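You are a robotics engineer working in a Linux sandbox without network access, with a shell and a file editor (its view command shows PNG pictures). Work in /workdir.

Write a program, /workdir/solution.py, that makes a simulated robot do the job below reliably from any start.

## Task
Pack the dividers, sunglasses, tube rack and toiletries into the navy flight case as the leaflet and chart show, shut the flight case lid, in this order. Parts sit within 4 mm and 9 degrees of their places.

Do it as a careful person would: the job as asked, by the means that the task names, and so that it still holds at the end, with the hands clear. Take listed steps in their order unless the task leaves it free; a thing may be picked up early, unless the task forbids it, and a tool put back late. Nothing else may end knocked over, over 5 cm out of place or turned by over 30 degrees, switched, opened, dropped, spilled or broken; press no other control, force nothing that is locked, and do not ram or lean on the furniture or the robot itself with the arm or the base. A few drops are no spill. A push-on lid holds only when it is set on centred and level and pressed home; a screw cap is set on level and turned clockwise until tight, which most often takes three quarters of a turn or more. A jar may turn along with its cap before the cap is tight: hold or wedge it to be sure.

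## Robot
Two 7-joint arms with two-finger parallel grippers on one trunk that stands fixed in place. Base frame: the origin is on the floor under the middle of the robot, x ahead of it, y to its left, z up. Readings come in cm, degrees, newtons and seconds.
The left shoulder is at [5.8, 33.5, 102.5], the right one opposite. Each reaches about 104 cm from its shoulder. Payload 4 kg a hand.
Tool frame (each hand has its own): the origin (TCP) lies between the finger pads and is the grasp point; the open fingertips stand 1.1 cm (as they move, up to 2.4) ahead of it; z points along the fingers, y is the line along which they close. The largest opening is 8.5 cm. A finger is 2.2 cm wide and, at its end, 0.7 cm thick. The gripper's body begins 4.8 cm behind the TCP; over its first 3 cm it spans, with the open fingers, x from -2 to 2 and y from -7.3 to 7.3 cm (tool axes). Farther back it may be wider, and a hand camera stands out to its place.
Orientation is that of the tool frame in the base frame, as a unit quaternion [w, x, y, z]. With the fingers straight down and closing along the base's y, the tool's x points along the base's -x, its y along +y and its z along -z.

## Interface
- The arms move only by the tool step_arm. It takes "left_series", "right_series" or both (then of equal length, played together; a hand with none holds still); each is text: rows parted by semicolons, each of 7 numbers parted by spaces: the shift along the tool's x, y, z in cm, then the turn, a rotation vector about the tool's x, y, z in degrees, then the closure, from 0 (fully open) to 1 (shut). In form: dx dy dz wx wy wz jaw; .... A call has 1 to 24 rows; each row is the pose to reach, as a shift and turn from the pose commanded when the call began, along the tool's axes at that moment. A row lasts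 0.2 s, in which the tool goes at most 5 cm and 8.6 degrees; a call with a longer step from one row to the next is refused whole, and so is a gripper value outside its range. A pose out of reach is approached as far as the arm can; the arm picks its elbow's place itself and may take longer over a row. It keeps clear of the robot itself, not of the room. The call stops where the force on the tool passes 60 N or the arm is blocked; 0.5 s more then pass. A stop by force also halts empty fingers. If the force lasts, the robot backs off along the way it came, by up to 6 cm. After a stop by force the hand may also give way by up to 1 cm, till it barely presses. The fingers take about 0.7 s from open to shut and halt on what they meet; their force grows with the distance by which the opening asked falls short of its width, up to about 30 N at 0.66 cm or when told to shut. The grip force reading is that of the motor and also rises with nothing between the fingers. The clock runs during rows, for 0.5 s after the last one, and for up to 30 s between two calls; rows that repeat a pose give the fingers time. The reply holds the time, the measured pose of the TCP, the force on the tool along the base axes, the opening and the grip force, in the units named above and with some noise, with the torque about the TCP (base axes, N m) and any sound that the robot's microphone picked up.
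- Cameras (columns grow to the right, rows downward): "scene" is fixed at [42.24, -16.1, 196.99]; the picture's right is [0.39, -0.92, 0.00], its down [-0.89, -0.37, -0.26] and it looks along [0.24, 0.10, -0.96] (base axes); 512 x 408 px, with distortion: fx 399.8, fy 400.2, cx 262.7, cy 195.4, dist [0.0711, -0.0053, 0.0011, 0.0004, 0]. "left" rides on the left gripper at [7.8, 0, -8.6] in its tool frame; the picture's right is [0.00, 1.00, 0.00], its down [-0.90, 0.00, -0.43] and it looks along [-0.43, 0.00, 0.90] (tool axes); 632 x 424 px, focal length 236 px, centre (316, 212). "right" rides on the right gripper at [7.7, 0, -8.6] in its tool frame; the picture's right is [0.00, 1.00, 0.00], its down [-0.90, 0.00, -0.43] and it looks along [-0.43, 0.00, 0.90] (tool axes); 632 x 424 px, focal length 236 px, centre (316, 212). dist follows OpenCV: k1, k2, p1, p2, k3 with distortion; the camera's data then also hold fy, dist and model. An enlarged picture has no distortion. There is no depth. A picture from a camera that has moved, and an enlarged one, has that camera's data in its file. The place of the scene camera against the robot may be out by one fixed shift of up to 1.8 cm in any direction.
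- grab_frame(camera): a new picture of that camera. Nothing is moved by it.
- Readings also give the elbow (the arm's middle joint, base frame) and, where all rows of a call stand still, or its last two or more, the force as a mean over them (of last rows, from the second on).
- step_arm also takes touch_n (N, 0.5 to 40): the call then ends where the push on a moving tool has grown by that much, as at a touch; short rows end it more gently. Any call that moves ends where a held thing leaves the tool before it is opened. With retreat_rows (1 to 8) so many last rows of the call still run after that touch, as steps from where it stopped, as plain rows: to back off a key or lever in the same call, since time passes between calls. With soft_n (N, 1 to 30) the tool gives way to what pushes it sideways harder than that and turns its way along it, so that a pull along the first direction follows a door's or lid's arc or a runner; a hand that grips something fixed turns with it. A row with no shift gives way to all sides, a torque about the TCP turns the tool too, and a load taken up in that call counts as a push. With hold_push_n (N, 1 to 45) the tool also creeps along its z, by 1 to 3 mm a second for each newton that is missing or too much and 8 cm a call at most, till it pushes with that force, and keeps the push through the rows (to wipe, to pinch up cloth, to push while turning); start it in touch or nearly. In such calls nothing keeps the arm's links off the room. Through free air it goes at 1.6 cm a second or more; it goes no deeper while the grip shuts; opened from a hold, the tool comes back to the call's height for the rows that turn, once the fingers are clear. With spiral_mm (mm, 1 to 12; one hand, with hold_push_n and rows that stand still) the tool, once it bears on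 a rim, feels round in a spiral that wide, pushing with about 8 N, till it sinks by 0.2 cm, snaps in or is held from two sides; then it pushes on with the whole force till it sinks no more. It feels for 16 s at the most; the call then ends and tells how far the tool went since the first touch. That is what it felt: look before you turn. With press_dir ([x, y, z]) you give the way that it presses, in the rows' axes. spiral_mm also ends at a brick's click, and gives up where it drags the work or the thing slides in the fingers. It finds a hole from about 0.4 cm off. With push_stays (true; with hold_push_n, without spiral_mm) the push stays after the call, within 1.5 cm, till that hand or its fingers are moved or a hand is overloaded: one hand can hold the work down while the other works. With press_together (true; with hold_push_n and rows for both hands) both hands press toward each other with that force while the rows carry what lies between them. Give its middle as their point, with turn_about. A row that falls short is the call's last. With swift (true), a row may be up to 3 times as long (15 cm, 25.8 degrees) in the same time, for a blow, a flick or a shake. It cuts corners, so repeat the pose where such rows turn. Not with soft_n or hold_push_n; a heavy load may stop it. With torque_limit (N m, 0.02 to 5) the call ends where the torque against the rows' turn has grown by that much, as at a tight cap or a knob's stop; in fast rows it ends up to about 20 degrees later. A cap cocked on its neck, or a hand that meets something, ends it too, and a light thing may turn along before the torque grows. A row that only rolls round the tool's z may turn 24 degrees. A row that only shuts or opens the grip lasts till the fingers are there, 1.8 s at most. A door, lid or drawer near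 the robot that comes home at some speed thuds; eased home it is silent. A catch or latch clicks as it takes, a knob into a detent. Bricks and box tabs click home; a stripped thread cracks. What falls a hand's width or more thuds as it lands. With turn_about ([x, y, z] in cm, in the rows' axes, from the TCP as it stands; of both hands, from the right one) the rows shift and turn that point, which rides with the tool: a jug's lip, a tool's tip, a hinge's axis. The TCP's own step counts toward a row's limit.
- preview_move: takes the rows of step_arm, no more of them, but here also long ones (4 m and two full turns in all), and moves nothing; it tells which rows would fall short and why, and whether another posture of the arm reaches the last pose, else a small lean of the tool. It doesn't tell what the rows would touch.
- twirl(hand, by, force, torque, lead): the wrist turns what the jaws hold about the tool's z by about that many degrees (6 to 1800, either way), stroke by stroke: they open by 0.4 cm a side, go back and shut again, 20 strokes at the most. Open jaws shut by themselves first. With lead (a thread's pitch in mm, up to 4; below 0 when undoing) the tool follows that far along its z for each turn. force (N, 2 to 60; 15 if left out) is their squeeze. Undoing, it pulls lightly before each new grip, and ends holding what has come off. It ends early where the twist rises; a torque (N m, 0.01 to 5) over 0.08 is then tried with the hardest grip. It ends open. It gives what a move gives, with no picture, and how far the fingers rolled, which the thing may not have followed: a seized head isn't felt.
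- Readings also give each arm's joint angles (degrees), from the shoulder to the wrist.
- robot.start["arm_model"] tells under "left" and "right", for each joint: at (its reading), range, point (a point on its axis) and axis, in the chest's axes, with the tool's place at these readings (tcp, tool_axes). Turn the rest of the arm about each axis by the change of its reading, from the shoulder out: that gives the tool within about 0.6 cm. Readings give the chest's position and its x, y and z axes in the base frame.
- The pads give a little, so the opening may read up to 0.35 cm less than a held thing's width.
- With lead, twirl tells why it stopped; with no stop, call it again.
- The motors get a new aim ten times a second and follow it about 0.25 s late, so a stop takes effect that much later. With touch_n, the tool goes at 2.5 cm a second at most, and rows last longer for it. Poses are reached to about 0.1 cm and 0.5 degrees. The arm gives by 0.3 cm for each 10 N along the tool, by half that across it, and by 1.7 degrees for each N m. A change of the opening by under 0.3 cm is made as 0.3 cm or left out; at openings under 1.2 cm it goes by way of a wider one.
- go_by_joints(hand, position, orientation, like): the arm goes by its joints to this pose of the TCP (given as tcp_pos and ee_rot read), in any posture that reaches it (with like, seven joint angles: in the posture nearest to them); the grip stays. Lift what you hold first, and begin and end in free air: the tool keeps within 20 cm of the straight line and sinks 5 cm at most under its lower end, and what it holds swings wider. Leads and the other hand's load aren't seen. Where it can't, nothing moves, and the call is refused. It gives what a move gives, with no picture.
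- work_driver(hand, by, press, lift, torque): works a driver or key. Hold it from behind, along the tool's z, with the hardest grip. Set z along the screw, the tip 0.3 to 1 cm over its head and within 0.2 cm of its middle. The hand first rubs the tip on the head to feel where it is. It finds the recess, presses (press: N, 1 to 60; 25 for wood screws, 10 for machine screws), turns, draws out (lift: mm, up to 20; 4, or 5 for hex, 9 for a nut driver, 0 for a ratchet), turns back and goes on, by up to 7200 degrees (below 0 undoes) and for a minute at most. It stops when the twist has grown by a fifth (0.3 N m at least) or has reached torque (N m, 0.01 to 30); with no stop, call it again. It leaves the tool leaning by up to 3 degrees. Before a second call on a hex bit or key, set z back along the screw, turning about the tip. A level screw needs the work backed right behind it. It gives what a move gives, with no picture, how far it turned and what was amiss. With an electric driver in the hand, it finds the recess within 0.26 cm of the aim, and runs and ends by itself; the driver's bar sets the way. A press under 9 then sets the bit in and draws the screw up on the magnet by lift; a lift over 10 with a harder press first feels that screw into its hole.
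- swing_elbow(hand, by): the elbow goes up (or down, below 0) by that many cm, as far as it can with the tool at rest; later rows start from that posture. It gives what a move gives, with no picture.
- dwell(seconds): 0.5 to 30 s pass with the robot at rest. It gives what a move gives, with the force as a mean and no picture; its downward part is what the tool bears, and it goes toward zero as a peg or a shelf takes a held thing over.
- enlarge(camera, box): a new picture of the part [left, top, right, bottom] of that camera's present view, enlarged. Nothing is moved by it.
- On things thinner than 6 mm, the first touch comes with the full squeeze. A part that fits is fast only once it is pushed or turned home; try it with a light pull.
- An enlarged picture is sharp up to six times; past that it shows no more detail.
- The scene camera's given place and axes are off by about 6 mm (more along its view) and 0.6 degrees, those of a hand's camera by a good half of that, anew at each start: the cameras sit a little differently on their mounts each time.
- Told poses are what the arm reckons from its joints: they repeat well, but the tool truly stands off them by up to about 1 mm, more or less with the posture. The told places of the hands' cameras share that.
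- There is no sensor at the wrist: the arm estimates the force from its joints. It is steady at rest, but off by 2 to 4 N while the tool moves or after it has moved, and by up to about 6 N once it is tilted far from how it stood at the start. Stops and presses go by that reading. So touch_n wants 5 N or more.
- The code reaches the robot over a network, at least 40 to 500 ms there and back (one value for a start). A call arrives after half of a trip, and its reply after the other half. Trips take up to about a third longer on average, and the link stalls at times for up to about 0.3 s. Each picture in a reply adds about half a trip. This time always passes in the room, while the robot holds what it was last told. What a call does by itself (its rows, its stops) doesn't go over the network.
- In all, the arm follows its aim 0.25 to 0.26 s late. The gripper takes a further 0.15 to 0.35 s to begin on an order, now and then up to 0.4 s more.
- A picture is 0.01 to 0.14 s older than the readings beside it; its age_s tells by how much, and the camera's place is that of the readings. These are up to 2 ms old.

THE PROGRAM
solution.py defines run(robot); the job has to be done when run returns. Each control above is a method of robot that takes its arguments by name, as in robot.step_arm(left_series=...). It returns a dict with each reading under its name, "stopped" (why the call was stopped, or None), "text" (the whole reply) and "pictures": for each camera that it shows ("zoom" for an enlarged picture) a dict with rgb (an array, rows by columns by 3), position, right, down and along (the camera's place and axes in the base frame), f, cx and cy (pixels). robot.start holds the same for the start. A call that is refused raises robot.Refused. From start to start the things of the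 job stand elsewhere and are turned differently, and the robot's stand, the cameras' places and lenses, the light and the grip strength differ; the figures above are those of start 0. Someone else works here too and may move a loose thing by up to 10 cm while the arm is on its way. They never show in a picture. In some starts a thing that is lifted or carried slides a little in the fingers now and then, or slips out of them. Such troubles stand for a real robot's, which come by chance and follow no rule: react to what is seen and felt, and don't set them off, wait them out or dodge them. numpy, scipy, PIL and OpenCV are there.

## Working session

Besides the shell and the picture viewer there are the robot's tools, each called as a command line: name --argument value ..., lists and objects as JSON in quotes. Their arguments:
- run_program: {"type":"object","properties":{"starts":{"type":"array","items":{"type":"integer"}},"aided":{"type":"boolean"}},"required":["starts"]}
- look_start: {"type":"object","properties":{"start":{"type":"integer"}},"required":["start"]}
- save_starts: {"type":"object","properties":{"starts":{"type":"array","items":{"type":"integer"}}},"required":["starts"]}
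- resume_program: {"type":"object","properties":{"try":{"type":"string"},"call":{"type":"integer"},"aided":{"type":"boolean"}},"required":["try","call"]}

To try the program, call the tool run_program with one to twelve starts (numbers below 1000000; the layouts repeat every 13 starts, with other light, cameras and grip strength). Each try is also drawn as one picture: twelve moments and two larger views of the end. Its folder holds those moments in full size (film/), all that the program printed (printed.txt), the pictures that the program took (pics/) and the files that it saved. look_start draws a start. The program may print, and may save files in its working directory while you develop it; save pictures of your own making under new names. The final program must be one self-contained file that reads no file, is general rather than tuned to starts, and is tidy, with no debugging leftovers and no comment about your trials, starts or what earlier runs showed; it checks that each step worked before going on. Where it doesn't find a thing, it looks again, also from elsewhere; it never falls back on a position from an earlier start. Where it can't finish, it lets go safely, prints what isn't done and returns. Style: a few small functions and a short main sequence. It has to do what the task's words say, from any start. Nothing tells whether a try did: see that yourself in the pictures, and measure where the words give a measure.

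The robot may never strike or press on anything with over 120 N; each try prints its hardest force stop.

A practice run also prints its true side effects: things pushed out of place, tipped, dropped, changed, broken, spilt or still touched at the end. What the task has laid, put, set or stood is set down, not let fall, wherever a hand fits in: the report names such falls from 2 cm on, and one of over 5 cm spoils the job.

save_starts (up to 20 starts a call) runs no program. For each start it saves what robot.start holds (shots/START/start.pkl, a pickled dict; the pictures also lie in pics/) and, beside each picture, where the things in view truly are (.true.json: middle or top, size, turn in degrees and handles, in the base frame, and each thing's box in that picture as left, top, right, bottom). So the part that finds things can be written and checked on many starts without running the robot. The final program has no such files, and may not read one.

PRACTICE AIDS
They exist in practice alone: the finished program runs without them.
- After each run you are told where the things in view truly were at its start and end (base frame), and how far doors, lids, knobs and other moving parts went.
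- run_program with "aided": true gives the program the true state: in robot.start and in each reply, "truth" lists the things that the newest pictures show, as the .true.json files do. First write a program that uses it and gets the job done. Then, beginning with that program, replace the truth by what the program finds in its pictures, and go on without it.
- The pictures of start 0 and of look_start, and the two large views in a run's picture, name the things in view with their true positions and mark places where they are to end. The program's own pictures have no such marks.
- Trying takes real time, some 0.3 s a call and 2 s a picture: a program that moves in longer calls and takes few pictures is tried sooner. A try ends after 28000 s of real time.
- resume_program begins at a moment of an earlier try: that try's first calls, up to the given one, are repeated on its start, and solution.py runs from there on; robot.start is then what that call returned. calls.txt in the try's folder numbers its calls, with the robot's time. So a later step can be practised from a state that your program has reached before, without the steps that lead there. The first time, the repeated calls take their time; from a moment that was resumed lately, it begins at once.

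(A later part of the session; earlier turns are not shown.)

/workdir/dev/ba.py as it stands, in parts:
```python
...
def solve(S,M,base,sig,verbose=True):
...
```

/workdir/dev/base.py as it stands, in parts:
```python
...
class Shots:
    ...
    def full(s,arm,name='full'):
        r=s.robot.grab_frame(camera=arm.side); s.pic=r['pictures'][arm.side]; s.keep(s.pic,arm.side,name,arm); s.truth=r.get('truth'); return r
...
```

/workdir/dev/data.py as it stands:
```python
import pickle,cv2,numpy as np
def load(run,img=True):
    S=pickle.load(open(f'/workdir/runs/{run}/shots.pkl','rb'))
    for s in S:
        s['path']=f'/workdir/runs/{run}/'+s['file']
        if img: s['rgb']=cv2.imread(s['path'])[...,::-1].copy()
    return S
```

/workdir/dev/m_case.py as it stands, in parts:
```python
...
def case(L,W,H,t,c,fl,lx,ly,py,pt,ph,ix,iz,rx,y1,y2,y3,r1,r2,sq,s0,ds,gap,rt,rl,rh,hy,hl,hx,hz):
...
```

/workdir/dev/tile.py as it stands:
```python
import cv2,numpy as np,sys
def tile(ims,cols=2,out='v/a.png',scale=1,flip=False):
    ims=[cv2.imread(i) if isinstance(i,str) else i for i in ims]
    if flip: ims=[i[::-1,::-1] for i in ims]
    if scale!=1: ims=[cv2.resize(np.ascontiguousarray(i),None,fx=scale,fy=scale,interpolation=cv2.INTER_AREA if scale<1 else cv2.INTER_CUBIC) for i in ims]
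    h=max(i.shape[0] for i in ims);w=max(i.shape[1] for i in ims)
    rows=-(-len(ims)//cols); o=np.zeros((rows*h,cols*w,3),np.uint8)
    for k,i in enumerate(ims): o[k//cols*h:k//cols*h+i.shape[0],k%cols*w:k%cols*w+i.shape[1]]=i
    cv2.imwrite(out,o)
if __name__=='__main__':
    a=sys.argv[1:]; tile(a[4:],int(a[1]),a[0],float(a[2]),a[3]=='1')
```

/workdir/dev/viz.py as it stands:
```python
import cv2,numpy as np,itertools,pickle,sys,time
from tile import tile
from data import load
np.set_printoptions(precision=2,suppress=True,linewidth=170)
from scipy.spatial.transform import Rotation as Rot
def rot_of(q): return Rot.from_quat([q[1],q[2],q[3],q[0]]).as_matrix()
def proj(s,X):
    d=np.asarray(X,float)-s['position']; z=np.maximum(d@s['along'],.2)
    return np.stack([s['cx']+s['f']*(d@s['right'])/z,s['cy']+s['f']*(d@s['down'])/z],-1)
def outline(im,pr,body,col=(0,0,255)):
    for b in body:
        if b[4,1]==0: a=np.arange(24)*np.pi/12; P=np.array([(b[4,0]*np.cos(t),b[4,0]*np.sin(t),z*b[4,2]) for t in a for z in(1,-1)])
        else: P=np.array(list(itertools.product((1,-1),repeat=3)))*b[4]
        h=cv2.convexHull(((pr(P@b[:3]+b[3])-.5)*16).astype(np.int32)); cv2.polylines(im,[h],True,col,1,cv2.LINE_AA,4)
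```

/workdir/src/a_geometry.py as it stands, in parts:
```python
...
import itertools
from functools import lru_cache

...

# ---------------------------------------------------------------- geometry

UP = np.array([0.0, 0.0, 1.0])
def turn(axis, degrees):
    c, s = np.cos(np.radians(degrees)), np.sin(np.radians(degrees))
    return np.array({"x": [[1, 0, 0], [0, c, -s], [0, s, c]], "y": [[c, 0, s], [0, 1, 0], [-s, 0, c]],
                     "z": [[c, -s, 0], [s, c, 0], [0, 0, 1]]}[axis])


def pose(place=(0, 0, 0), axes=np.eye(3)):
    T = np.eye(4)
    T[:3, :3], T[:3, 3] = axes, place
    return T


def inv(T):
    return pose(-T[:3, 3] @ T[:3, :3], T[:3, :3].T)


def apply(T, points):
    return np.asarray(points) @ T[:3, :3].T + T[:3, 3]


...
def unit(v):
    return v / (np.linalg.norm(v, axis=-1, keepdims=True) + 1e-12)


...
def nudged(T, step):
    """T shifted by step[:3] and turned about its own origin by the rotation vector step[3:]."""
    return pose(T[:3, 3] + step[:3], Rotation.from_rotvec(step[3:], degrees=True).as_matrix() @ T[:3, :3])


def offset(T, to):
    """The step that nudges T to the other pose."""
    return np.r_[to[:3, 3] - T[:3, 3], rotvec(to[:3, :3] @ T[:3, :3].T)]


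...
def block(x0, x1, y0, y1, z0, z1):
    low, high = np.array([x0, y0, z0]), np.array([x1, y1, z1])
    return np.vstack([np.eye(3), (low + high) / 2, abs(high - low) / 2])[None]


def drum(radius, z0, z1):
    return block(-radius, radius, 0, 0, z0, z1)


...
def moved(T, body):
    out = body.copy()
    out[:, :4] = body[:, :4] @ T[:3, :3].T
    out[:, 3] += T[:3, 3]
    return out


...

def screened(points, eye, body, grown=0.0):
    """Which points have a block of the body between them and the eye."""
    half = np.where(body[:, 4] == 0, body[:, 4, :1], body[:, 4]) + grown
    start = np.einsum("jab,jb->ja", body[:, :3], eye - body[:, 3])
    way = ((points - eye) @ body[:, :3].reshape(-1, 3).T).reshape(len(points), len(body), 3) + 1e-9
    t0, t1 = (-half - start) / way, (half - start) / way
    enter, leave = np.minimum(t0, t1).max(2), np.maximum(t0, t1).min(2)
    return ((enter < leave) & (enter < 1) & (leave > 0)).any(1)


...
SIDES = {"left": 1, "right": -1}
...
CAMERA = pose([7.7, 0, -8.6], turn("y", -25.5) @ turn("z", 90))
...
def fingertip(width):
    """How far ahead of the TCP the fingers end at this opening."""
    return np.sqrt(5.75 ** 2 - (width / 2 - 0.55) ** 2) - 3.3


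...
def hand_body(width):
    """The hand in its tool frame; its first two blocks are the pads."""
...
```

View /workdir/v/a.png

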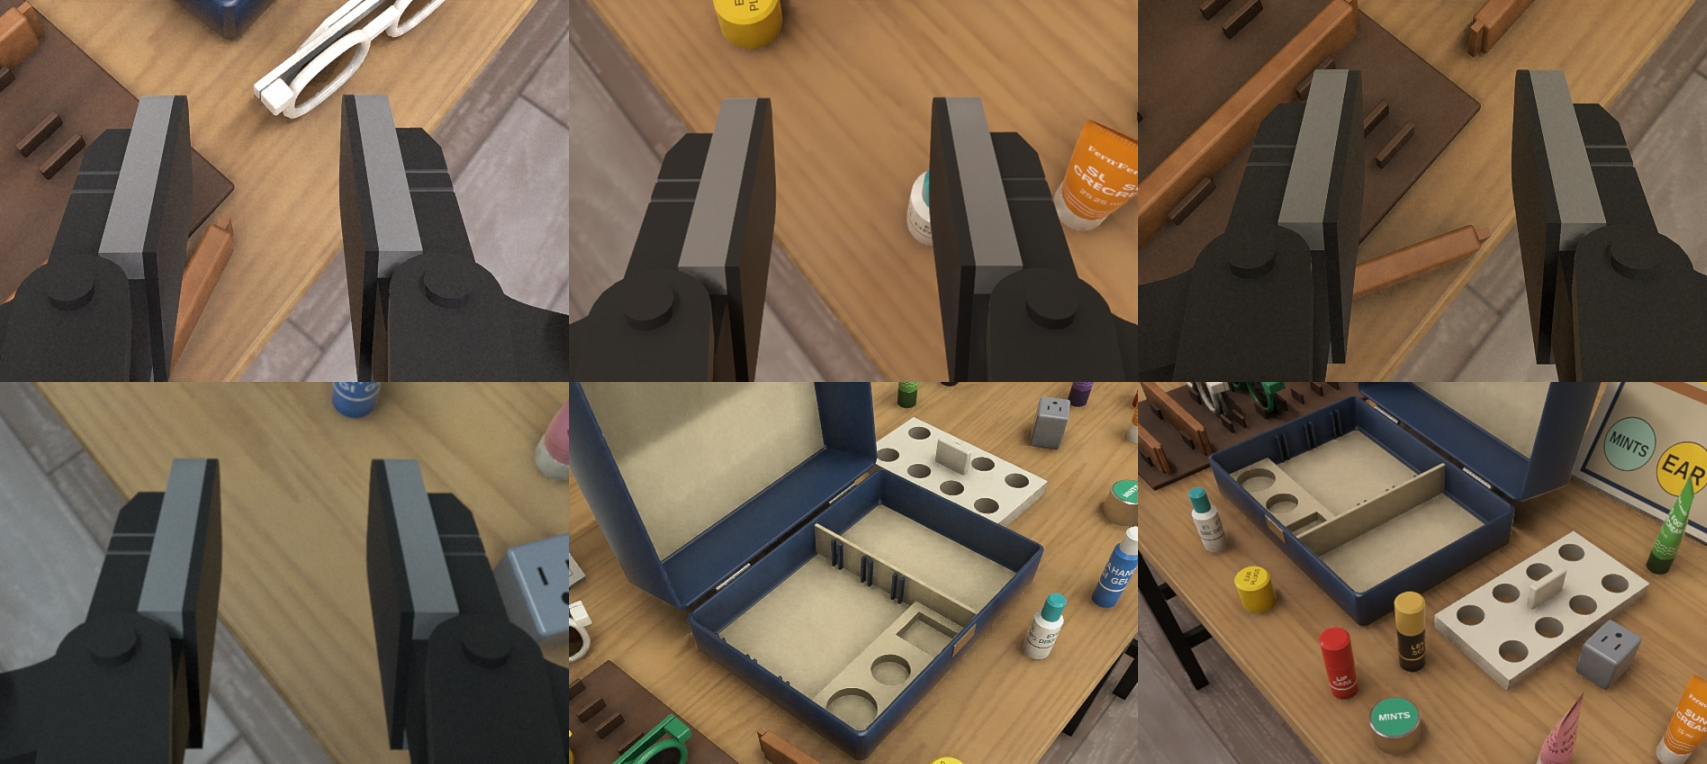

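```bash
cd /workdir/src; python - <<'E'
s=open('a_geometry.py').read()
a=s.index('def screened'); b=s.index('# ------',a)
s=s[:a]+'''def first_hit(eye, rays, body, grown=0.0):
    """In lengths of each ray, how far from the eye it meets a block of the body."""
    half = (np.where(body[:, 4] == 0, body[:, 4, :1], body[:, 4]) + grown).T[:, :, None]
    start = np.einsum("jab,jb->aj", body[:, :3], eye - body[:, 3])[:, :, None]
    slope = 1 / (body[:, :3].transpose(1, 0, 2) @ rays.T + 1e-9)
    middle, spread = -start * slope, half * abs(slope)
    enter, leave = (middle - spread).max(0), (middle + spread).min(0)
    return np.where((enter < leave) & (enter > 0), enter, 1e3).min(0, initial=1e3)


'''+s[b:]
open('a_geometry.py','w').write(s)
E
cat > b_shapes.py <<'E'
from a_geometry import *
from b_colours import *
# ---------------------------------------------------------------- shapes


def brick(x0, x1, y0, y1, z0, z1, bevel=0.0):
    corners = np.array(list(itertools.product((x0, x1), (y0, y1), (z0, z1))), float)
    inward = np.sign(corners.mean(0) - corners) * bevel
    return np.vstack([corners + inward * mask for mask in 1 - np.eye(3)]) if bevel else corners


def circle(radius, z, x=0.0, y=0.0, depth=None, count=32):
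    a = np.arange(count) * 2 * np.pi / count
    return np.c_[x + radius * np.cos(a), y + (depth or radius) * np.sin(a), np.full(count, z)]


def lathe(*rings):
    return np.vstack([circle(radius, z) for radius, z in rings])


def oblong(x0, x1, y0, y1, z):
    return np.array([(x0, y0, z), (x1, y0, z), (x1, y1, z), (x0, y1, z)], float)


class Shape:
    """How a thing looks: convex pieces (colour, corners) and outlines (colour, corners, normal) on its faces.

    The edges of both are sampled every step; an edge shows where it is a silhouette or a sharp fold.
    """

    def __init__(self, pieces, body, outlines=(), step=0.2):
        self.body, self.pieces = np.concatenate(body), pieces
        self.corners = np.vstack([corners for _, corners in pieces])
        self.centre = (self.corners.min(0) + self.corners.max(0)) / 2
        self.radius = np.linalg.norm(self.corners - self.centre, axis=1).max()
        hulls = [ConvexHull(corners) for _, corners in pieces]
        planes = [np.unique(hull.equations.round(5), axis=0) for hull in hulls]
        self.planes, self.firsts = np.vstack(planes), np.cumsum([0] + [len(p) for p in planes[:-1]])
        edges = [(a, b, normal, normal, COLOURS.index(colour), -1) for colour, loop, normal in outlines
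                 for a, b in zip(loop, np.roll(loop, -1, 0))]
        for k, (hull, (colour, corners)) in enumerate(zip(hulls, pieces)):
            for face, corner in np.argwhere(hull.neighbors > np.arange(hull.nsimplex)[:, None]):
                normals = hull.equations[[face, hull.neighbors[face, corner]], :3]
                if colour and normals[0] @ normals[1] < 0.9999:
                    edges.append((*corners[np.delete(hull.simplices[face], corner)], *normals, COLOURS.index(colour), k))
        a, b, n1, n2, colour, piece = map(np.array, zip(*edges))
        length = np.linalg.norm(b - a, axis=1)
        count = np.maximum(length / step, 1).astype(int)
        of = np.repeat(np.arange(len(a)), count)
        points = a[of] + (b - a)[of] * np.concatenate([(np.arange(n) + 0.5) / n for n in count])[:, None]
        alike = np.array([COLOURS.index(c) if c else -1 for c, _ in pieces]) == colour[of, None]
        sunk = self.depths(points) < np.where(alike & (piece[of, None] >= 0), 0.012, -0.03)
        keep = ~(sunk & (piece[of, None] != np.arange(len(pieces)))).any(1)
        of = of[keep]
        self.points, self.ways, self.n1, self.n2, self.colour = points[keep], unit(b - a)[of], n1[of], n2[of], colour[of]
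        self.length, self.drawn = (length / count)[of], piece[of] < 0
        self.sharp = self.drawn | ((self.n1 * self.n2).sum(1) < 0.1)

    def depths(self, points):
        """How far each point is outside each piece."""
        return np.maximum.reduceat(points @ self.planes[:, :3].T + self.planes[:, 3], self.firsts, axis=1)

    def seen_from(self, eye):
        """The edge samples that show from a point, and which of them are silhouettes."""
        way = eye - self.points
        front1, front2 = (self.n1 * way).sum(1) > 0, (self.n2 * way).sum(1) > 0
        i = np.flatnonzero((front1 != front2) | (self.sharp & front1))
        here = self.points[i] @ self.planes[:, :3].T + self.planes[:, 3] + 0.025
        there = self.planes[:, :3] @ eye + self.planes[:, 3] + 0.025
        t = here / (here - there + 1e-12)
        enter = np.maximum.reduceat(np.where(here > 0, np.where(there > 0, 2, t), 0), self.firsts, axis=1)
        leave = np.minimum.reduceat(np.where(there > 0, t, 1), self.firsts, axis=1)
        i = i[~(enter < leave).any(1)]
        return i, (front1 != front2)[i]


def walls(z0, z1):
    """The four rounded walls of the case or its lid, and their blocks."""
    pieces, body = [], []
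    for s in (1, -1):
        for limits, ends in (((-9.6, 9.6, s * 13.08, s * 13.48), [9.1, 99, 99]), ((s * 9.2, s * 9.6, -13.5, 13.5), [99, 13, 99])):
            corners = np.vstack([brick(*limits, z0 + rise, z1 - rise) + inset * np.sign(brick(*limits, 0, 0).mean(0) - brick(*limits, 0, 0))
                                 for rise, inset in ((0.2, 0), (0.09, 0.03), (0.02, 0.1), (0, 0.18))])
            pieces.append(("navy", np.clip(corners, -np.array(ends), ends)))
            body.append(block(*limits, z0, z1))
    return pieces, body


FLOOR, INSERT, RIM = 0.6, 1.5, 4.0
SLOTS = (6.15, 2.55, -1.05)
HINGE = pose([9.8, 0, RIM])


def case_shape():
    """Its x points to the hinge, its y to the left."""
    pieces, body = walls(0, RIM)
    inner = [(-9.2, 9.2, -3.09, -2.7, 0.4, 3.6), (-9.2, -3.0, -2.7, 13.1, 0.4, INSERT)]
    ribs = [(x + s * 0.27, x + s * 0.55, y, y + 0.48, 0.4, 3.4) for x in SLOTS for s in (1, -1) for y in (-2.7, 12.6)]
    pieces += [(None, brick(-9.4, 9.4, -13.3, 13.3, 0.1, FLOOR - 0.1))]
    pieces += [("lining", brick(*b)) for b in inner] + [("navy", brick(*b)) for b in ribs]
    body += [block(*b) for b in inner + [(-9.6, 9.6, -13.5, 13.5, 0, FLOOR)]]
    body += [block(x - 0.55, x + 0.55, y, y + 0.48, 0.4, 3.4) for x in SLOTS for y in (-2.7, 12.6)]
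    loops = [oblong(-8.85, 8.85, -12.72, 12.72, FLOOR), circle(2.09, INSERT, -6.1, 10.4), circle(1.68, INSERT, -6.1, 5.2),
             oblong(-8.18, -4.02, -1.79, 1.79, INSERT)]
    return Shape(pieces, body, [("lining", loop, UP) for loop in loops], 0.35)


def lid_shape():
    """Its origin is the middle of its rim, with the case's axes when shut."""
    pieces, body = walls(0, 6.95)
    pieces += [(None, brick(-9.4, 9.4, -13.3, 13.3, 6.6, 6.9)), ("tan", brick(-11.0, -9.6, -2.15, 2.15, 0.4, 0.9, 0.1))]
    body += [block(-9.6, 9.6, -13.5, 13.5, 6.4, 7.0), block(-11.1, -9.6, -2.2, 2.2, 0.2, 1.2)]
    return Shape(pieces, body, [("lining", oblong(-9.1, 9.1, -12.74, 12.74, 6.5), -UP)], 0.6)


def divider_shape():
    tenons = [(s * 7.25, s * 7.8, -0.2, 0.2, 0.2, 3.0) for s in (1, -1)]
    pieces = [("tan", brick(-7.3, 7.3, -0.55, 0.55, 0, 3.0, 0.16))] + [("tan", brick(*t)) for t in tenons]
    return Shape(pieces, [block(-7.3, 7.3, -0.55, 0.55, 0, 3.0)] + [block(*t) for t in tenons])


def sunglasses_shape(colour, roundness):
    """Folded and upright, with the lenses toward -y."""
    def oval(x, inset, *ys):
        a = (np.arange(28) + 0.5) * np.pi / 14
        c, s = (np.sign(v) * abs(v) ** roundness for v in (np.cos(a), np.sin(a)))
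        return np.vstack([np.c_[x + (2.7 - inset) * c, np.full(28, y), 2.5 + (2.5 - inset) * s] for y in ys])

    pieces, body = [(colour, brick(-1, 1, -1.05, -0.48, 3.25, 3.9, 0.05))], [block(-6.87, 6.87, -1.05, 1.0, 3.0, 4.3)]
    temple = [(6.86, 4.28), (6.86, 3.35), (-1.9, 3.92), (-1.7, 3.29), (-3.75, 2.97), (-3.35, 2.32), (-5.36, 0.45), (-5.05, 0)]
    for s, y in ((1, 0.59), (-1, 0.09)):
        pieces += [(colour, np.vstack([oval(s * 3.39, 0, -0.87, -0.63), oval(s * 3.39, 0.21, -1.05, -0.45)])),
                   (colour, brick(s * 5.7, s * 6.86, -1.05, y - 0.03, 3.33, 4.25, 0.05)),
                   ("black", oval(s * 3.39, 0.6, -1.0, -0.5)[::2])]
        pieces += [(colour, np.array([(s * x, v, z) for x, z in temple[k:k + 4] for v in (y, y + 0.41)])) for k in (0, 2, 4)]
        body += [block(s * 0.7, s * 6.1, -1.05, -0.45, 0, 5.0), block(-s * 3.0, -s * 5.4, y, y + 0.41, 0, 3.0)]
    return Shape(pieces, body)


HOLES = [(x, y) for x in (6.6, 2.2, -2.2, -6.6) for y in (2.8, -2.8)]
RACK_TOP = 1.5


def rack_shape():
    plate, handle = (-9.1, 9.1, -4.9, 4.9, 0, RACK_TOP), (-2.0, 2.0, -0.36, 0.36, 1.3, 4.0)
    return Shape([("cream", brick(*plate)), ("cream", brick(*handle, 0.08))], [block(*plate), block(*handle)],
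                 [("cream", circle(1.28, RACK_TOP, x, y), UP) for x, y in HOLES], 0.3)


def tube_shape(colour, cap, height):
    """On its cap, with the crimp along x."""
    third = (height - 2) / 3
    rings = [circle(1.2, 2.0), circle(1.3, 2 + third, depth=0.92), circle(1.5, 2 + 2 * third, depth=0.57),
             oblong(-1.76, 1.76, -0.1, 0.1, height)]
    return Shape([(cap, lathe((1.02, 0), (1.2, 0.18), (1.2, 2.0))), (colour, np.vstack(rings))],
                 [drum(1.2, 0, 2 + third), block(-1.55, 1.55, -0.95, 0.95, 2 + third, 2 + 2 * third),
                  block(-1.75, 1.75, -0.6, 0.6, 2 + 2 * third, height)], step=0.15)


def bottle_shape(colour, cap, neck, cap_radius, height):
    shoulder_rings = [(1.2, neck - 0.35), (0.8, neck)] if cap_radius < 1.2 else [(1.2, neck)]
    return Shape([(colour, lathe((1.1, 0), (1.2, 0.1), *shoulder_rings)),
                  (cap, lathe((cap_radius, neck), (cap_radius, height - 0.2), (cap_radius - 0.2, height)))],
                 [drum(1.2, 0, neck), drum(cap_radius, neck, height)], step=0.15)


def pot_shape(colour, label, radius, height):
    return Shape([(colour, lathe((radius - 0.1, 0), (radius, 0.1), (radius, height - 0.2), (radius - 0.2, height))),
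                  (label, lathe((radius - 0.25, height - 0.6), (radius - 0.25, height - 0.04)))],
                 [drum(radius, 0, height)], [(label, circle(radius - 0.2, height), UP)] * (label != colour), 0.15)


def plug_shape():
    """With its round hole toward -x."""
    holes = [circle(0.29, 3.6, -0.8, count=12)] + [oblong(0, 0.8, y - 0.1, y + 0.1, 3.6) for y in (0.65, -0.65)]
    return Shape([("grey", brick(-2, 2, -1.7, 1.7, 0, 3.6, 0.16))], [block(-2, 2, -1.7, 1.7, 0, 3.6)],
                 [("grey", hole, UP) for hole in holes], 0.12)


@lru_cache(None)
def pads_shape(width):
    """The grey sides of the finger pads that face the hand's camera."""
    y, z = width / 2, fingertip(width)
    sides = [(s * (y + PAD[0]), s * (y + PAD[1]), z - PAD[2], z - PAD[3]) for s in (1, -1)]
    return Shape([(None, brick(0, 1.0, *side)) for side in sides], [hand_body(width)[:2]],
                 [("grey", oblong(*side, 1.1)[:, [2, 0, 1]], (1, 0, 0)) for side in sides], 0.1)
PAD=[0.14,0.72,3.75,0.0]
E
cat > b_colours.py <<'E'
from a_geometry import *
import pickle,os
COLOURS=['wood','shade','tray','navy','lining','paper','black','tan','white','green','yellow','cream','orange','purple','plum','leaf','moss','pink','blue','gold','red','teal','steel','mint','grey']
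def colour_odds():
    if not os.path.exists('/workdir/dev/colours.pkl'): return None
    return pickle.load(open('/workdir/dev/colours.pkl','rb'))
E
cat > c_vision.py <<'E'
from b_shapes import *
# ---------------------------------------------------------------- seeing

SHADE_LOW, SHADE_STEP, SHADE_BINS = np.array([-1.6, -1.7, -2.6]), np.array([0.03, 0.05, 0.14]), (100, 58, 26)


def shades(rgb):
    """Red over green, blue over green and brightness, as logarithms."""
    return np.log(rgb + np.float32(8)) @ np.float32([[1, 0, 1 / 3], [-1, -1, 1 / 3], [0, 1, 1 / 3]])


@lru_cache(None)
def colour_table():
    """For each bin of shades, how likely each colour is."""
    grid = SHADE_LOW + SHADE_STEP * (np.indices(SHADE_BINS).reshape(3, -1).T + 0.5)
    odds = np.zeros((len(COLOURS), len(grid)), np.float32)
    if colour_odds() is None: return odds+0.5
    for name, share, mean, cov in colour_odds():
        off = grid - mean
        odds[COLOURS.index(name)] += share * (1 + (off @ np.linalg.inv(cov) * off).sum(1) / 8) ** -5.5 / np.sqrt(np.linalg.det(cov))
    return odds / (odds.sum(0) + 0.05), odds / (odds + 1.0 + np.where(np.arange(len(COLOURS))[:, None] > 1, odds[:2].sum(0), 0))


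class Placed:
    """Something whose pose is estimated, with its shape if it has one."""

    def __init__(self, where=None, shape=None):
        self.pose, self.shape = where, shape

    @property
    def body(self):
        return moved(self.pose, self.shape.body)


class View:
    """A picture, with the tool's pose (stand) and the camera's mount that it was taken from."""

    def __init__(self, picture, stand, mount, hands):
        self.stand, self.mount, self.hands = stand, mount, hands
        self.f, self.middle = picture["f"], np.array([picture["cx"], picture["cy"]])
        self.rgb = cv2.GaussianBlur(picture["rgb"].astype(np.float32), (0, 0), 0.8)
        self.size, self.logs = np.array(self.rgb.shape[1::-1]), np.log(self.rgb + 25)

    @property
    def camera(self):
        return self.stand.pose @ self.mount.pose

    def project(self, points):
        local = apply(inv(self.camera), points)
        return local[..., :2] / np.maximum(local[..., 2:], 0.1) * self.f + self.middle, local[..., 2]

    def rays(self, pixels):
        return np.c_[(pixels - self.middle) / self.f, np.ones(len(pixels))] @ self.camera[:3, :3].T

    def holds(self, pixels, border=3):
        return ((pixels > border) & (pixels < self.size - border)).all(-1)

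    @cached_property
    def bins(self):
        """Each pixel's bin of shades, measured against the table top as this camera sees it."""
        cells = ((shades(self.rgb) - self.mount.wood - SHADE_LOW) / SHADE_STEP).astype(np.int32)
        return np.ravel_multi_index(cells.transpose(2, 0, 1), SHADE_BINS, mode="clip")

    def bins_at(self, pixels):
        x, y = np.moveaxis(np.clip(pixels, 0, self.size - 1).astype(int), -1, 0)
        return self.bins[y, x]


def wood_shade(views):
    """The shade of the table top, which fills most of these views."""
    values = np.vstack([shades(view.rgb[::6, ::6]).reshape(-1, 3) for view in views])
    return np.median(values[(abs(values - [0.26, -0.42, 4.9]) < [0.2, 0.2, 0.7]).all(1)], axis=0)


def showing(thing, view, others):
    """The thing's edge samples that a view should show, and which of them are silhouettes."""
    eye = view.camera[:3, 3]
    i, rim = thing.shape.seen_from(apply(inv(thing.pose), eye))
    points = apply(thing.pose, thing.shape.points[i])
    pixels, depth = view.project(points)
    shows = view.holds(pixels) & (depth > 2)
    shows[shows] = ((first_hit(eye, points[shows] - eye, view.hands, 0.1) > 1 - 0.3 / depth[shows])
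                    & (first_hit(eye, points[shows] - eye, others) > 1 - 0.15 / depth[shows]))
    return i[shows], rim[shows]


def match_edges(thing, view, i, rim, reach):
    """For each edge sample, the plane through the eye and the picture's edge nearby, and how sure that edge is."""
    shape, axes = thing.shape, thing.pose[:3, :3]
    points = apply(thing.pose, shape.points[i])
    pixels, depth = view.project(points)
    lengthwise = unit(view.project(points + 0.02 * shape.ways[i] @ axes.T)[0] - pixels)
    across = lengthwise[:, ::-1] * [-1, 1]
    outward = view.project(points + 0.02 * (shape.n1[i] + shape.n2[i]) @ axes.T)[0] - pixels
    across *= np.where((across * outward).sum(1) < 0, -1, 1)[:, None]
    spread = np.maximum(reach * view.f / depth, 1.2)[:, None]
    stride = np.maximum(spread / 6, 1)
    steps = np.arange(-14.0, 15.0) * stride
    line = pixels[:, None] + steps[..., None] * across[:, None]
    profile = sum(cv2.remap(view.logs, (line + k * lengthwise[:, None] - 0.5).astype(np.float32), None, cv2.INTER_LINEAR,
                            borderMode=cv2.BORDER_REPLICATE) for k in (-2, 0, 2)) / 3
    slope = np.linalg.norm(profile[:, 2:] - profile[:, :-2], axis=2)
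    own = colour_table()[1][shape.colour[i, None], view.bins_at(line)]
    inside, outside = own[:, :-4], own[:, 4:]
    likeness = np.where(rim[:, None], inside * (1 - 0.6 * outside), np.maximum(inside, outside))
    peak = (slope[:, 1:-1] >= np.maximum(slope[:, 2:], slope[:, :-2])) & (abs(steps[:, 2:-2]) < 2 * spread)
    clear = np.clip(slope[:, 1:-1] / 0.2 - 0.15, 0, 1.5)
    score = peak * np.sqrt(clear) * (0.2 + likeness) * np.exp(-0.5 * (steps[:, 2:-2] / spread) ** 2)
    row, best = np.arange(len(i)), score.argmax(1)
    a, b, c = (slope[row, best + k] for k in range(3))
    shift = steps[row, best + 2] + stride[:, 0] * np.clip(0.5 * (a - c) / (a - 2 * b + c - 1e-9), -1, 1)
    found = pixels + shift[:, None] * across
    normals = unit(np.cross(view.rays(found), view.rays(found + 10 * lengthwise)))
    sure = (score[row, best] > 0) * np.minimum(clear[row, best], 1) * (0.2 + 0.8 * likeness[row, best])
    return points, normals, sure, depth / view.f


def fit(things, views, free, reaches, others):
    """Moves the poses in free (pose: its leeway in cm and degrees) till the things' edges lie on the pictures'.

    Gives for each thing how well its edges are met, from 0 to 1, and how much edge was to be seen.
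    """
    slots = {placed: slice(6 * k, 6 * k + 6) for k, placed in enumerate(free)}
    before = {placed: placed.pose for placed in free}
    stiffness = np.concatenate([np.array(leeway, float) ** -2 for leeway in free.values()])
    for round_, reach in enumerate(reaches):
        if round_ % 3 == 0:
            sights = [(thing, view, *showing(thing, view, np.concatenate([others] + [t.body for t in things if t is not thing])))
                      for thing in things for view in views]
        hessian = np.diag(stiffness)
        pull = stiffness * np.concatenate([offset(placed.pose, before[placed]) for placed in free])
        met = {thing: np.zeros(2) for thing in things}
        for thing, view, i, rim in sights:
            if len(i) < 4:
                continue
            points, normals, sure, pixel = match_edges(thing, view, i, rim, reach)
            miss = (normals * (points - view.camera[:3, 3])).sum(1)
            length, noise = thing.shape.length[i], np.hypot(0.03, 0.7 * pixel)
            met[thing] += length @ (sure * np.exp(-0.5 * (miss / (1.5 * noise)) ** 2)), length.sum()
            weight = sure * length / noise ** 2 / (1 + (miss / np.maximum(0.4 * reach, 0.6 * noise)) ** 2)
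            slopes = np.zeros((len(i), len(stiffness)))
            for placed, sign, frame in ((thing, 1, np.eye(4)), (view.stand, -1, np.eye(4)), (view.mount, -1, view.stand.pose)):
                if placed in slots:
                    n, arm = normals @ frame[:3, :3], apply(inv(frame), points) - placed.pose[:3, 3]
                    slopes[:, slots[placed]] += sign * np.c_[n, np.radians(np.cross(arm, n))]
            hessian += slopes.T @ (slopes * weight[:, None])
            pull -= slopes.T @ (weight * miss)
        step = np.linalg.solve(hessian, pull)
        for placed, slot in slots.items():
            placed.pose = nudged(placed.pose, step[slot])
    return {thing: (good / (total + 3), total) for thing, (good, total) in met.items()}
E
sed -i 's/^from functools import lru_cache/from functools import cached_property, lru_cache/' a_geometry.py
sed -i 's/if colour_odds() is None: return odds+0.5/if colour_odds() is None: return odds+0.5,odds+0.5/' c_vision.py
cat > ../dev/off.py <<'E'
"""offline helpers"""
from viz import *; from truth import *; sys.path.insert(0,'/workdir/src')
from c_vision import *
NONE=np.zeros((0,5,3))
def views_of(run):
    S=load(run); M={s:Placed(CAMERA.copy()) for s in SIDES}; V=[]
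    for s in S:
        r=s['reading'];sd=s['side']
        if s['name']=='full':
            w=round(r[sd+'_width'],2); st=Placed(pose(r[sd+'_tcp_pos'],rot_of(r[sd+'_ee_rot']))); st.width=w; st.told=st.pose
            cam=pose(s['position'],Rot.from_matrix(np.stack([s['right'],s['down'],s['along']],1)).as_matrix()); st.toldcam=cam
        v=View(s,st,M[sd],moved(st.pose,hand_body(w)[:12])); v.name=s['name']; v.side=sd; v.raw=s['rgb']; V.append(v)
    for sd in SIDES: M[sd].wood=wood_shade([v for v in V if v.side==sd and v.name=='tile'])
    return V,M
def draw(things,v,others=NONE,k=1,crop=None):
    im=np.clip(v.raw[...,::-1]*1.25,0,255).astype(np.uint8); o=np.zeros(2)
    if crop:
        t=things[0]; c,z=v.project(apply(t.pose,t.shape.centre)); h=max(8,int(t.shape.radius*1.2*v.f/z)); o=np.round(c-h); k=crop/2/h
        im=cv2.warpAffine(im,np.array([[k,0,-k*o[0]+k/2-.5],[0,k,-k*o[1]+k/2-.5]]),(crop,crop),flags=cv2.INTER_CUBIC)
    elif k!=1: im=cv2.resize(im,None,fx=k,fy=k,interpolation=cv2.INTER_CUBIC)
    for t in things:
        i,_=showing(t,v,np.concatenate([others]+[x.body for x in things if x is not t])); q,_=v.project(apply(t.pose,t.shape.points[i]))
        for p in (q-o)*k-.5: cv2.circle(im,(int(p[0]*16),int(p[1]*16)),12,(255,0,255),-1,cv2.LINE_AA,4)
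    return im
def lid_pose(case,a): return case@HINGE@pose(axes=turn('y',a))@pose([-9.8,0,0])
SH={'divider':divider_shape(),'white':sunglasses_shape('white',.8),'green':sunglasses_shape('green',.98),'yellow':sunglasses_shape('yellow',.665),'rack':rack_shape(),
 'sun':tube_shape('orange','white',8.7),'night':tube_shape('purple','plum',8.1),'foot':tube_shape('leaf','moss',8.7),'face':tube_shape('pink','white',8.1),
 'gel':bottle_shape('blue','white',5.8,.9,7.4),'perfume':bottle_shape('black','gold',4.5,1.2,7.2),'lip':bottle_shape('red','red',3.5,1.2,6.4),'eye':bottle_shape('white','teal',4.12,.78,6.),
 'mint':pot_shape('steel','mint',2.,2.6),'ear':pot_shape('yellow','yellow',1.6,3.),'plug':plug_shape(),'case':case_shape(),'lid':lid_shape()}
def true_pose(t):
    R=turn('z',t['yaw']+(90 if t['short']=='rack' else 0)); return pose(np.array(t['centre'])-[0,0,t['size'][2]/2],R)
def eul(T): return np.r_[T[:3,3],Rot.from_matrix(T[:3,:3]).as_euler('xyz',degrees=True)]
E
cd ../dev; cat > t_case0.py <<'E'
from off import *
out={}
for k,run in sorted(RUNS.items()):
    t0=time.time(); V,M=views_of(run); F=[v for v in V if v.name=='full' and v.stand.width>8]
    # rough: navy rim
    P=np.vstack([[(x,s*13.3,3.8) for x in np.arange(-9,9.1,1.5) for s in(1,-1)],[(s*9.4,y,3.8) for y in np.arange(-13,13.1,1.5) for s in(1,-1)]])
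    Q=np.array([(x,y,.6) for x in(-1,3,6) for y in(-9,-6,0,4,8)]); O=np.vstack([P[:26]*[1,1.12,1],P[26::2]*0+P[27::2]*[1.17,1,1]])
    g=np.stack(np.meshgrid(np.arange(45,100,.25),np.arange(-35,45,.25),indexing='ij'),-1); nav=0;cnt=0
    for v in F[1::4][:2]:
        q,_=v.project(np.dstack([g,np.full(g.shape[:2],77.8)])); sh=shades(cv2.remap(v.rgb,(q-.5).astype(np.float32),None,1))-v.mount.wood; nav=nav+((sh[...,0]<-.35)&(sh[...,1]>.4)&(sh[...,0]>-.9))
    best=(-9,)
    for yaw in np.arange(-20,21,1.5):
        K=np.zeros((141,141),np.float32)
        for X,w in((P,1),(Q,-1),(O,-1)):
            c=np.round(X@turn('z',yaw).T*4).astype(int)+70; np.add.at(K,(c[:,0],c[:,1]),w/len(X))
        r=cv2.filter2D(cv2.GaussianBlur(nav.astype(np.float32),(0,0),1),-1,K); j=np.unravel_index(r.argmax(),r.shape)
        best=max(best,(r[j],*g[j],yaw))
    C=Placed(pose([best[1],best[2],74],turn('z',best[3])),SH['case']); W=[v for v in V if v.name in('tile','case')]
    fit([C],W,{C:[1,1,.3,.02,.02,5]},[.6,.4,.3],NONE)
    free={C:[1,1,.3,.02,.02,5],**{m:[.3]*3+[.4]*3 for m in M.values()},**{v.stand:[.06]*3+[.08]*3 for v in W}}
    r=fit([C],W,free,[.4,.3,.3,.2,.15,.1,.1,.06],NONE)
    L=Placed(lid_pose(C.pose,100),SH['lid']); r2=fit([L],W,{L:[1,1,1,.5,5,1]},[.5,.3,.2,.1,.1],C.body)
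    print(k,eul(C.pose),np.array(r[C]),'lid',offset(lid_pose(C.pose,100),L.pose)[[0,2,4]],*[offset(CAMERA,m.pose) for m in M.values()],round(time.time()-t0,1))
    out[k]=(C.pose,L.pose,{s:m.pose for s,m in M.items()},[v.stand.pose for v in V])
    if k==3: tile([draw([C,L],V[i]) for i in(5,13,22,29)],2,'../v/a.png')
pickle.dump(out,open('cases.pkl','wb'))
E
python t_case0.py
```

```text
0 [67.29  7.01 74.2  -0.01 -0.01  1.03] [   0.11 2743.72] lid [-0.01  0.17 -0.12] [-0.02 -0.19  0.29  0.02 -0.16 -0.12] [-0.48 -0.18 -0.05 -0.21  0.38  0.39] 1.3
1 [67.81 14.5  74.11  0.01 -0.03 -0.61] [   0.26 2627.61] lid [ 0.25 -0.03  0.34] [ 0.32 -0.49  0.23 -0.46 -0.46 -0.08] [-0.17 -0.08  0.17  0.06 -0.08  0.35] 1.3
2 [76.62 15.64 74.26 -0.01 -0.   -0.03] [   0.12 2490.79] lid [ 0.09 -0.   -0.66] [-0.11 -0.11 -0.08  0.02  0.28 -0.21] [ 0.08  0.31 -0.31  0.19  0.04  0.12] 1.0
3 [72.17 -0.11 73.8  -0.01  0.    0.14] [   0.15 2769.18] lid [-0.31 -0.1  -2.18] [-0.3   0.08 -0.01  0.06  0.21 -0.11] [ 0.12  0.1  -0.03 -0.15 -0.15 -0.11] 1.1
4 [72.06 10.19 74.21 -0.02  0.01 -0.06] [   0.15 2628.05] lid [-0.    0.    1.21] [ 0.11  0.09  0.12  0.16  0.01 -0.  ] [ 0.17 -0.08 -0.38  0.05  0.21  0.01] 1.2
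5 [71.6   4.8  73.93  0.03  0.01 -0.24] [   0.2  2752.12] lid [-0.09 -0.23 -0.09] [-0.05  0.01  0.06 -0.16  0.19 -0.05] [ 0.28  0.01  0.09  0.04 -0.08  0.12] 1.2
6 [71.68  5.05 74.29 -0.02  0.   -0.23] [   0.18 2747.45] lid [-0.07 -0.17 -1.35] [ 0.24  0.29 -0.07  0.13  0.01  0.15] [ 0.03  0.16 -0.15  0.19  0.16  0.03] 1.2
7 [72.39  4.92 74.    0.02 -0.01 -0.06] [   0.16 2775.2 ] lid [ 0.12 -0.2   0.04] [-0.27  0.24  0.26  0.14  0.08 -0.18] [ 0.21 -0.15 -0.15 -0.06 -0.2   0.  ] 1.2
8 [72.05  0.85 73.87 -0.01 -0.   -0.04] [   0.09 2787.31] lid [-0.31  0.21  0.04] [ 0.06  0.12  0.02  0.02 -0.27 -0.23] [-0.55  0.2   0.4   0.44  0.41 -0.16] 1.1
9 [71.87  5.12 74.02 -0.01  0.01  0.08] [   0.18 2743.19] lid [-0.14 -0.13  0.96] [-0.23  0.15  0.17  0.3   0.02 -0.12] [-0.02 -0.11 -0.04 -0.17 -0.07 -0.04] 1.3
10 [67.17 -0.52 74.15 -0.02 -0.01 -0.09] [   0.23 2892.74] lid [0.12 0.06 0.43] [ 0.24 -0.    0.01  0.05 -0.24 -0.  ] [ 0.23 -0.38 -0.37 -0.42 -0.03 -0.15] 1.4
11 [71.76 10.25 73.88 -0.01  0.01  0.05] [   0.15 2650.65] lid [ 0.03 -0.26  1.07] [-0.13  0.45  0.14  0.42  0.17 -0.14] [ 0.48  0.08 -0.22  0.02 -0.31 -0.28] 1.3
12 [71.72 -5.01 74.12  0.01  0.02  0.15] [   0.18 2701.02] lid [ 0.02 -0.38 -0.6 ] [-0.23  0.47  0.23  0.32  0.08 -0.04] [ 0.41 -0.09  0.01 -0.11 -0.6  -0.29] 1.4
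```

View /workdir/v/a.png

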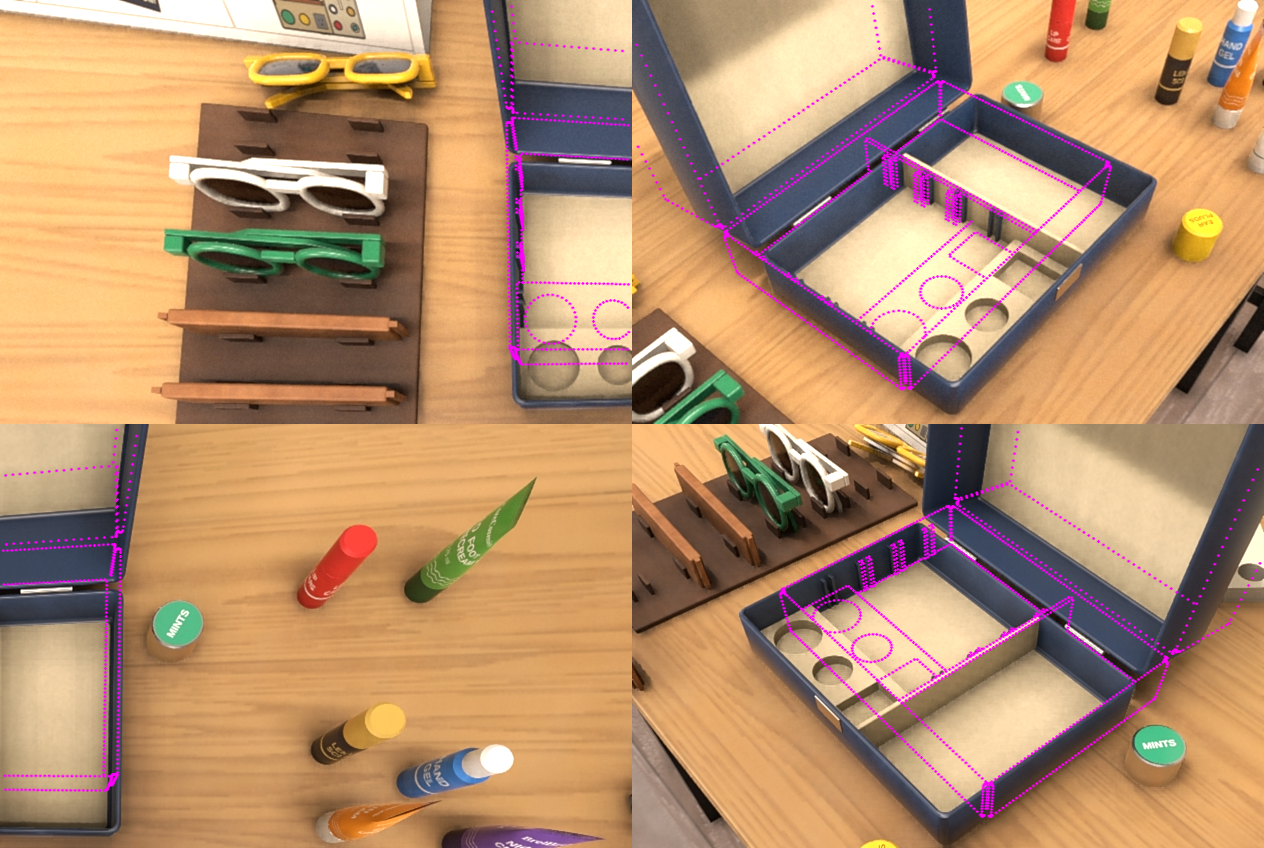

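```bash
cd /workdir/dev; python - <<'E'
s=open('t_case0.py').read()
a=s.index('    # rough'); b=s.index("    C=Placed")
s=s[:a]+'''    P=np.vstack([[(x,s*13.3,3.8) for x in np.arange(-9,9.1,1.5) for s in(1,-1)],[(-9.4,y,3.8) for y in np.arange(-13,13.1,1.)]])
    Q=np.array([(x,y,.6) for x in np.arange(-8,8.6,1) for y in np.arange(-11,12)]); O=np.array([(x,y,0) for x in(-11,9.5,10.5) for y in np.arange(-12,12)])
    g=np.stack(np.meshgrid(np.arange(45,100,.25),np.arange(-35,45,.25),indexing='ij'),-1); nav=0;lin=0
    for v in F[1::4][:2]:
        def sh(z): q,_=v.project(np.dstack([g,np.full(g.shape[:2],z)])); return shades(cv2.remap(v.rgb,(q-.5).astype(np.float32),None,1))-v.mount.wood
        s=sh(77.8); nav=nav+((s[...,0]<-.35)&(s[...,1]>.4)&(s[...,0]>-.9)); s=sh(74.8); lin=lin+((s[...,0]<-.1)&(s[...,0]>-.28)&(s[...,1]>.05)&(s[...,1]<.35)&(s[...,2]>-.6))
    best=(-9,)
    for yaw in np.arange(-20,21,1.5):
        r=0
        for X,w,m in((P,1,nav),(Q,1,lin),(O,-1,lin)):
            K=np.zeros((141,141),np.float32); c=np.round(X@turn('z',yaw).T*4).astype(int)+70; np.add.at(K,(c[:,0],c[:,1]),w/len(X))
            r=r+cv2.filter2D(cv2.GaussianBlur(m.astype(np.float32),(0,0),1),-1,K)
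        j=np.unravel_index(r.argmax(),r.shape)
        best=max(best,(r[j],*g[j],yaw))
'''+s[b:]
open('t_case0.py','w').write(s)
E
python t_case0.py
```

```text
0 [89.58  5.73 74.15 -0.    0.   -0.36] [   0.06 2229.01] lid [-0.66 -0.15 -1.45] [-0.02  0.03  0.05  0.02  0.05  0.02] [ 0.12 -0.18  0.17 -0.02 -0.14  0.03] 1.5
1 [89.47 16.42 74.3  -0.    0.   -1.3 ] [   0.06 1888.34] lid [-0.8  -0.48 -4.78] [-0.06  0.1   0.09  0.07  0.12  0.15] [ 0.06  0.11  0.1   0.11 -0.03  0.02] 1.5
2 [72.96 14.58 74.14  0.    0.01  0.03] [   0.26 2497.05] lid [ 0.05 -0.05  0.18] [ 0.19  0.   -0.24  0.38 -0.29  0.05] [ 0.02 -0.14 -0.24  0.08  0.12 -0.13] 1.2
3 [89.79  0.6  74.22  0.01 -0.    4.79] [   0.06 2236.5 ] lid [-0.31 -0.44 -3.34] [-0.01 -0.02  0.12 -0.08 -0.13 -0.05] [ 0.02 -0.02 -0.04  0.1  -0.04  0.01] 1.1
4 [88.97 10.4  74.34 -0.    0.   -1.39] [   0.06 2156.35] lid [ 0.5  -0.44  0.5 ] [-0.1   0.05  0.06 -0.07 -0.15 -0.07] [-0.    0.06 -0.08  0.1  -0.03 -0.16] 1.4
5 [88.77  5.09 74.11 -0.    0.   -1.44] [   0.06 2311.16] lid [ 0.11 -0.37 -1.53] [-0.07 -0.04 -0.02 -0.04 -0.03 -0.21] [-0.1  -0.08  0.08 -0.04  0.16  0.04] 1.4
6 [88.67  5.   74.18  0.   -0.   -1.73] [   0.05 2306.31] lid [ 0.21 -0.11  0.39] [-0.05  0.11  0.14  0.02  0.    0.03] [ 0.11 -0.03  0.01 -0.05 -0.08 -0.09] 1.4
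7 [89.19  5.02 73.91  0.   -0.   -0.62] [   0.05 2259.37] lid [0.37 0.31 3.03] [-0.05  0.1   0.09  0.02 -0.04  0.24] [-0.17 -0.11 -0.05 -0.11 -0.06 -0.03] 1.5
8 [89.44 -0.26 74.17 -0.01 -0.   -1.94] [   0.05 2262.27] lid [-0.21 -0.44 -3.37] [ 0.05 -0.08 -0.02 -0.11 -0.14  0.14] [-0.02  0.11 -0.05  0.15 -0.08  0.1 ] 1.4
9 [88.84  5.4  74.31  0.    0.   -1.66] [   0.05 2266.14] lid [ 0.36 -0.43  0.56] [-0.12  0.03 -0.01 -0.1  -0.05 -0.05] [-0.05  0.01  0.05  0.02 -0.15  0.04] 1.3
10 [89.74  0.09 74.16 -0.    0.   -4.62] [   0.05 2267.92] lid [0.05 0.03 1.01] [-0.04 -0.11 -0.07  0.15  0.03  0.01] [ 0.06 -0.08  0.09  0.08  0.12  0.07] 1.4
11 [88.88 10.06 74.14 -0.   -0.01 -1.32] [   0.05 2198.67] lid [-0.98  0.21 -2.97] [-0.11  0.25  0.08 -0.06  0.01  0.09] [ 0.02  0.19 -0.12 -0.06 -0.06 -0.34] 1.4
12 [89.02 -5.66 74.41  0.    0.01  0.12] [   0.06 2240.45] lid [ 0.04 -0.14 -1.21] [ 0.05  0.08  0.04 -0.03 -0.09  0.17] [-0.25  0.05 -0.16  0.09  0.03 -0.01] 1.4
```

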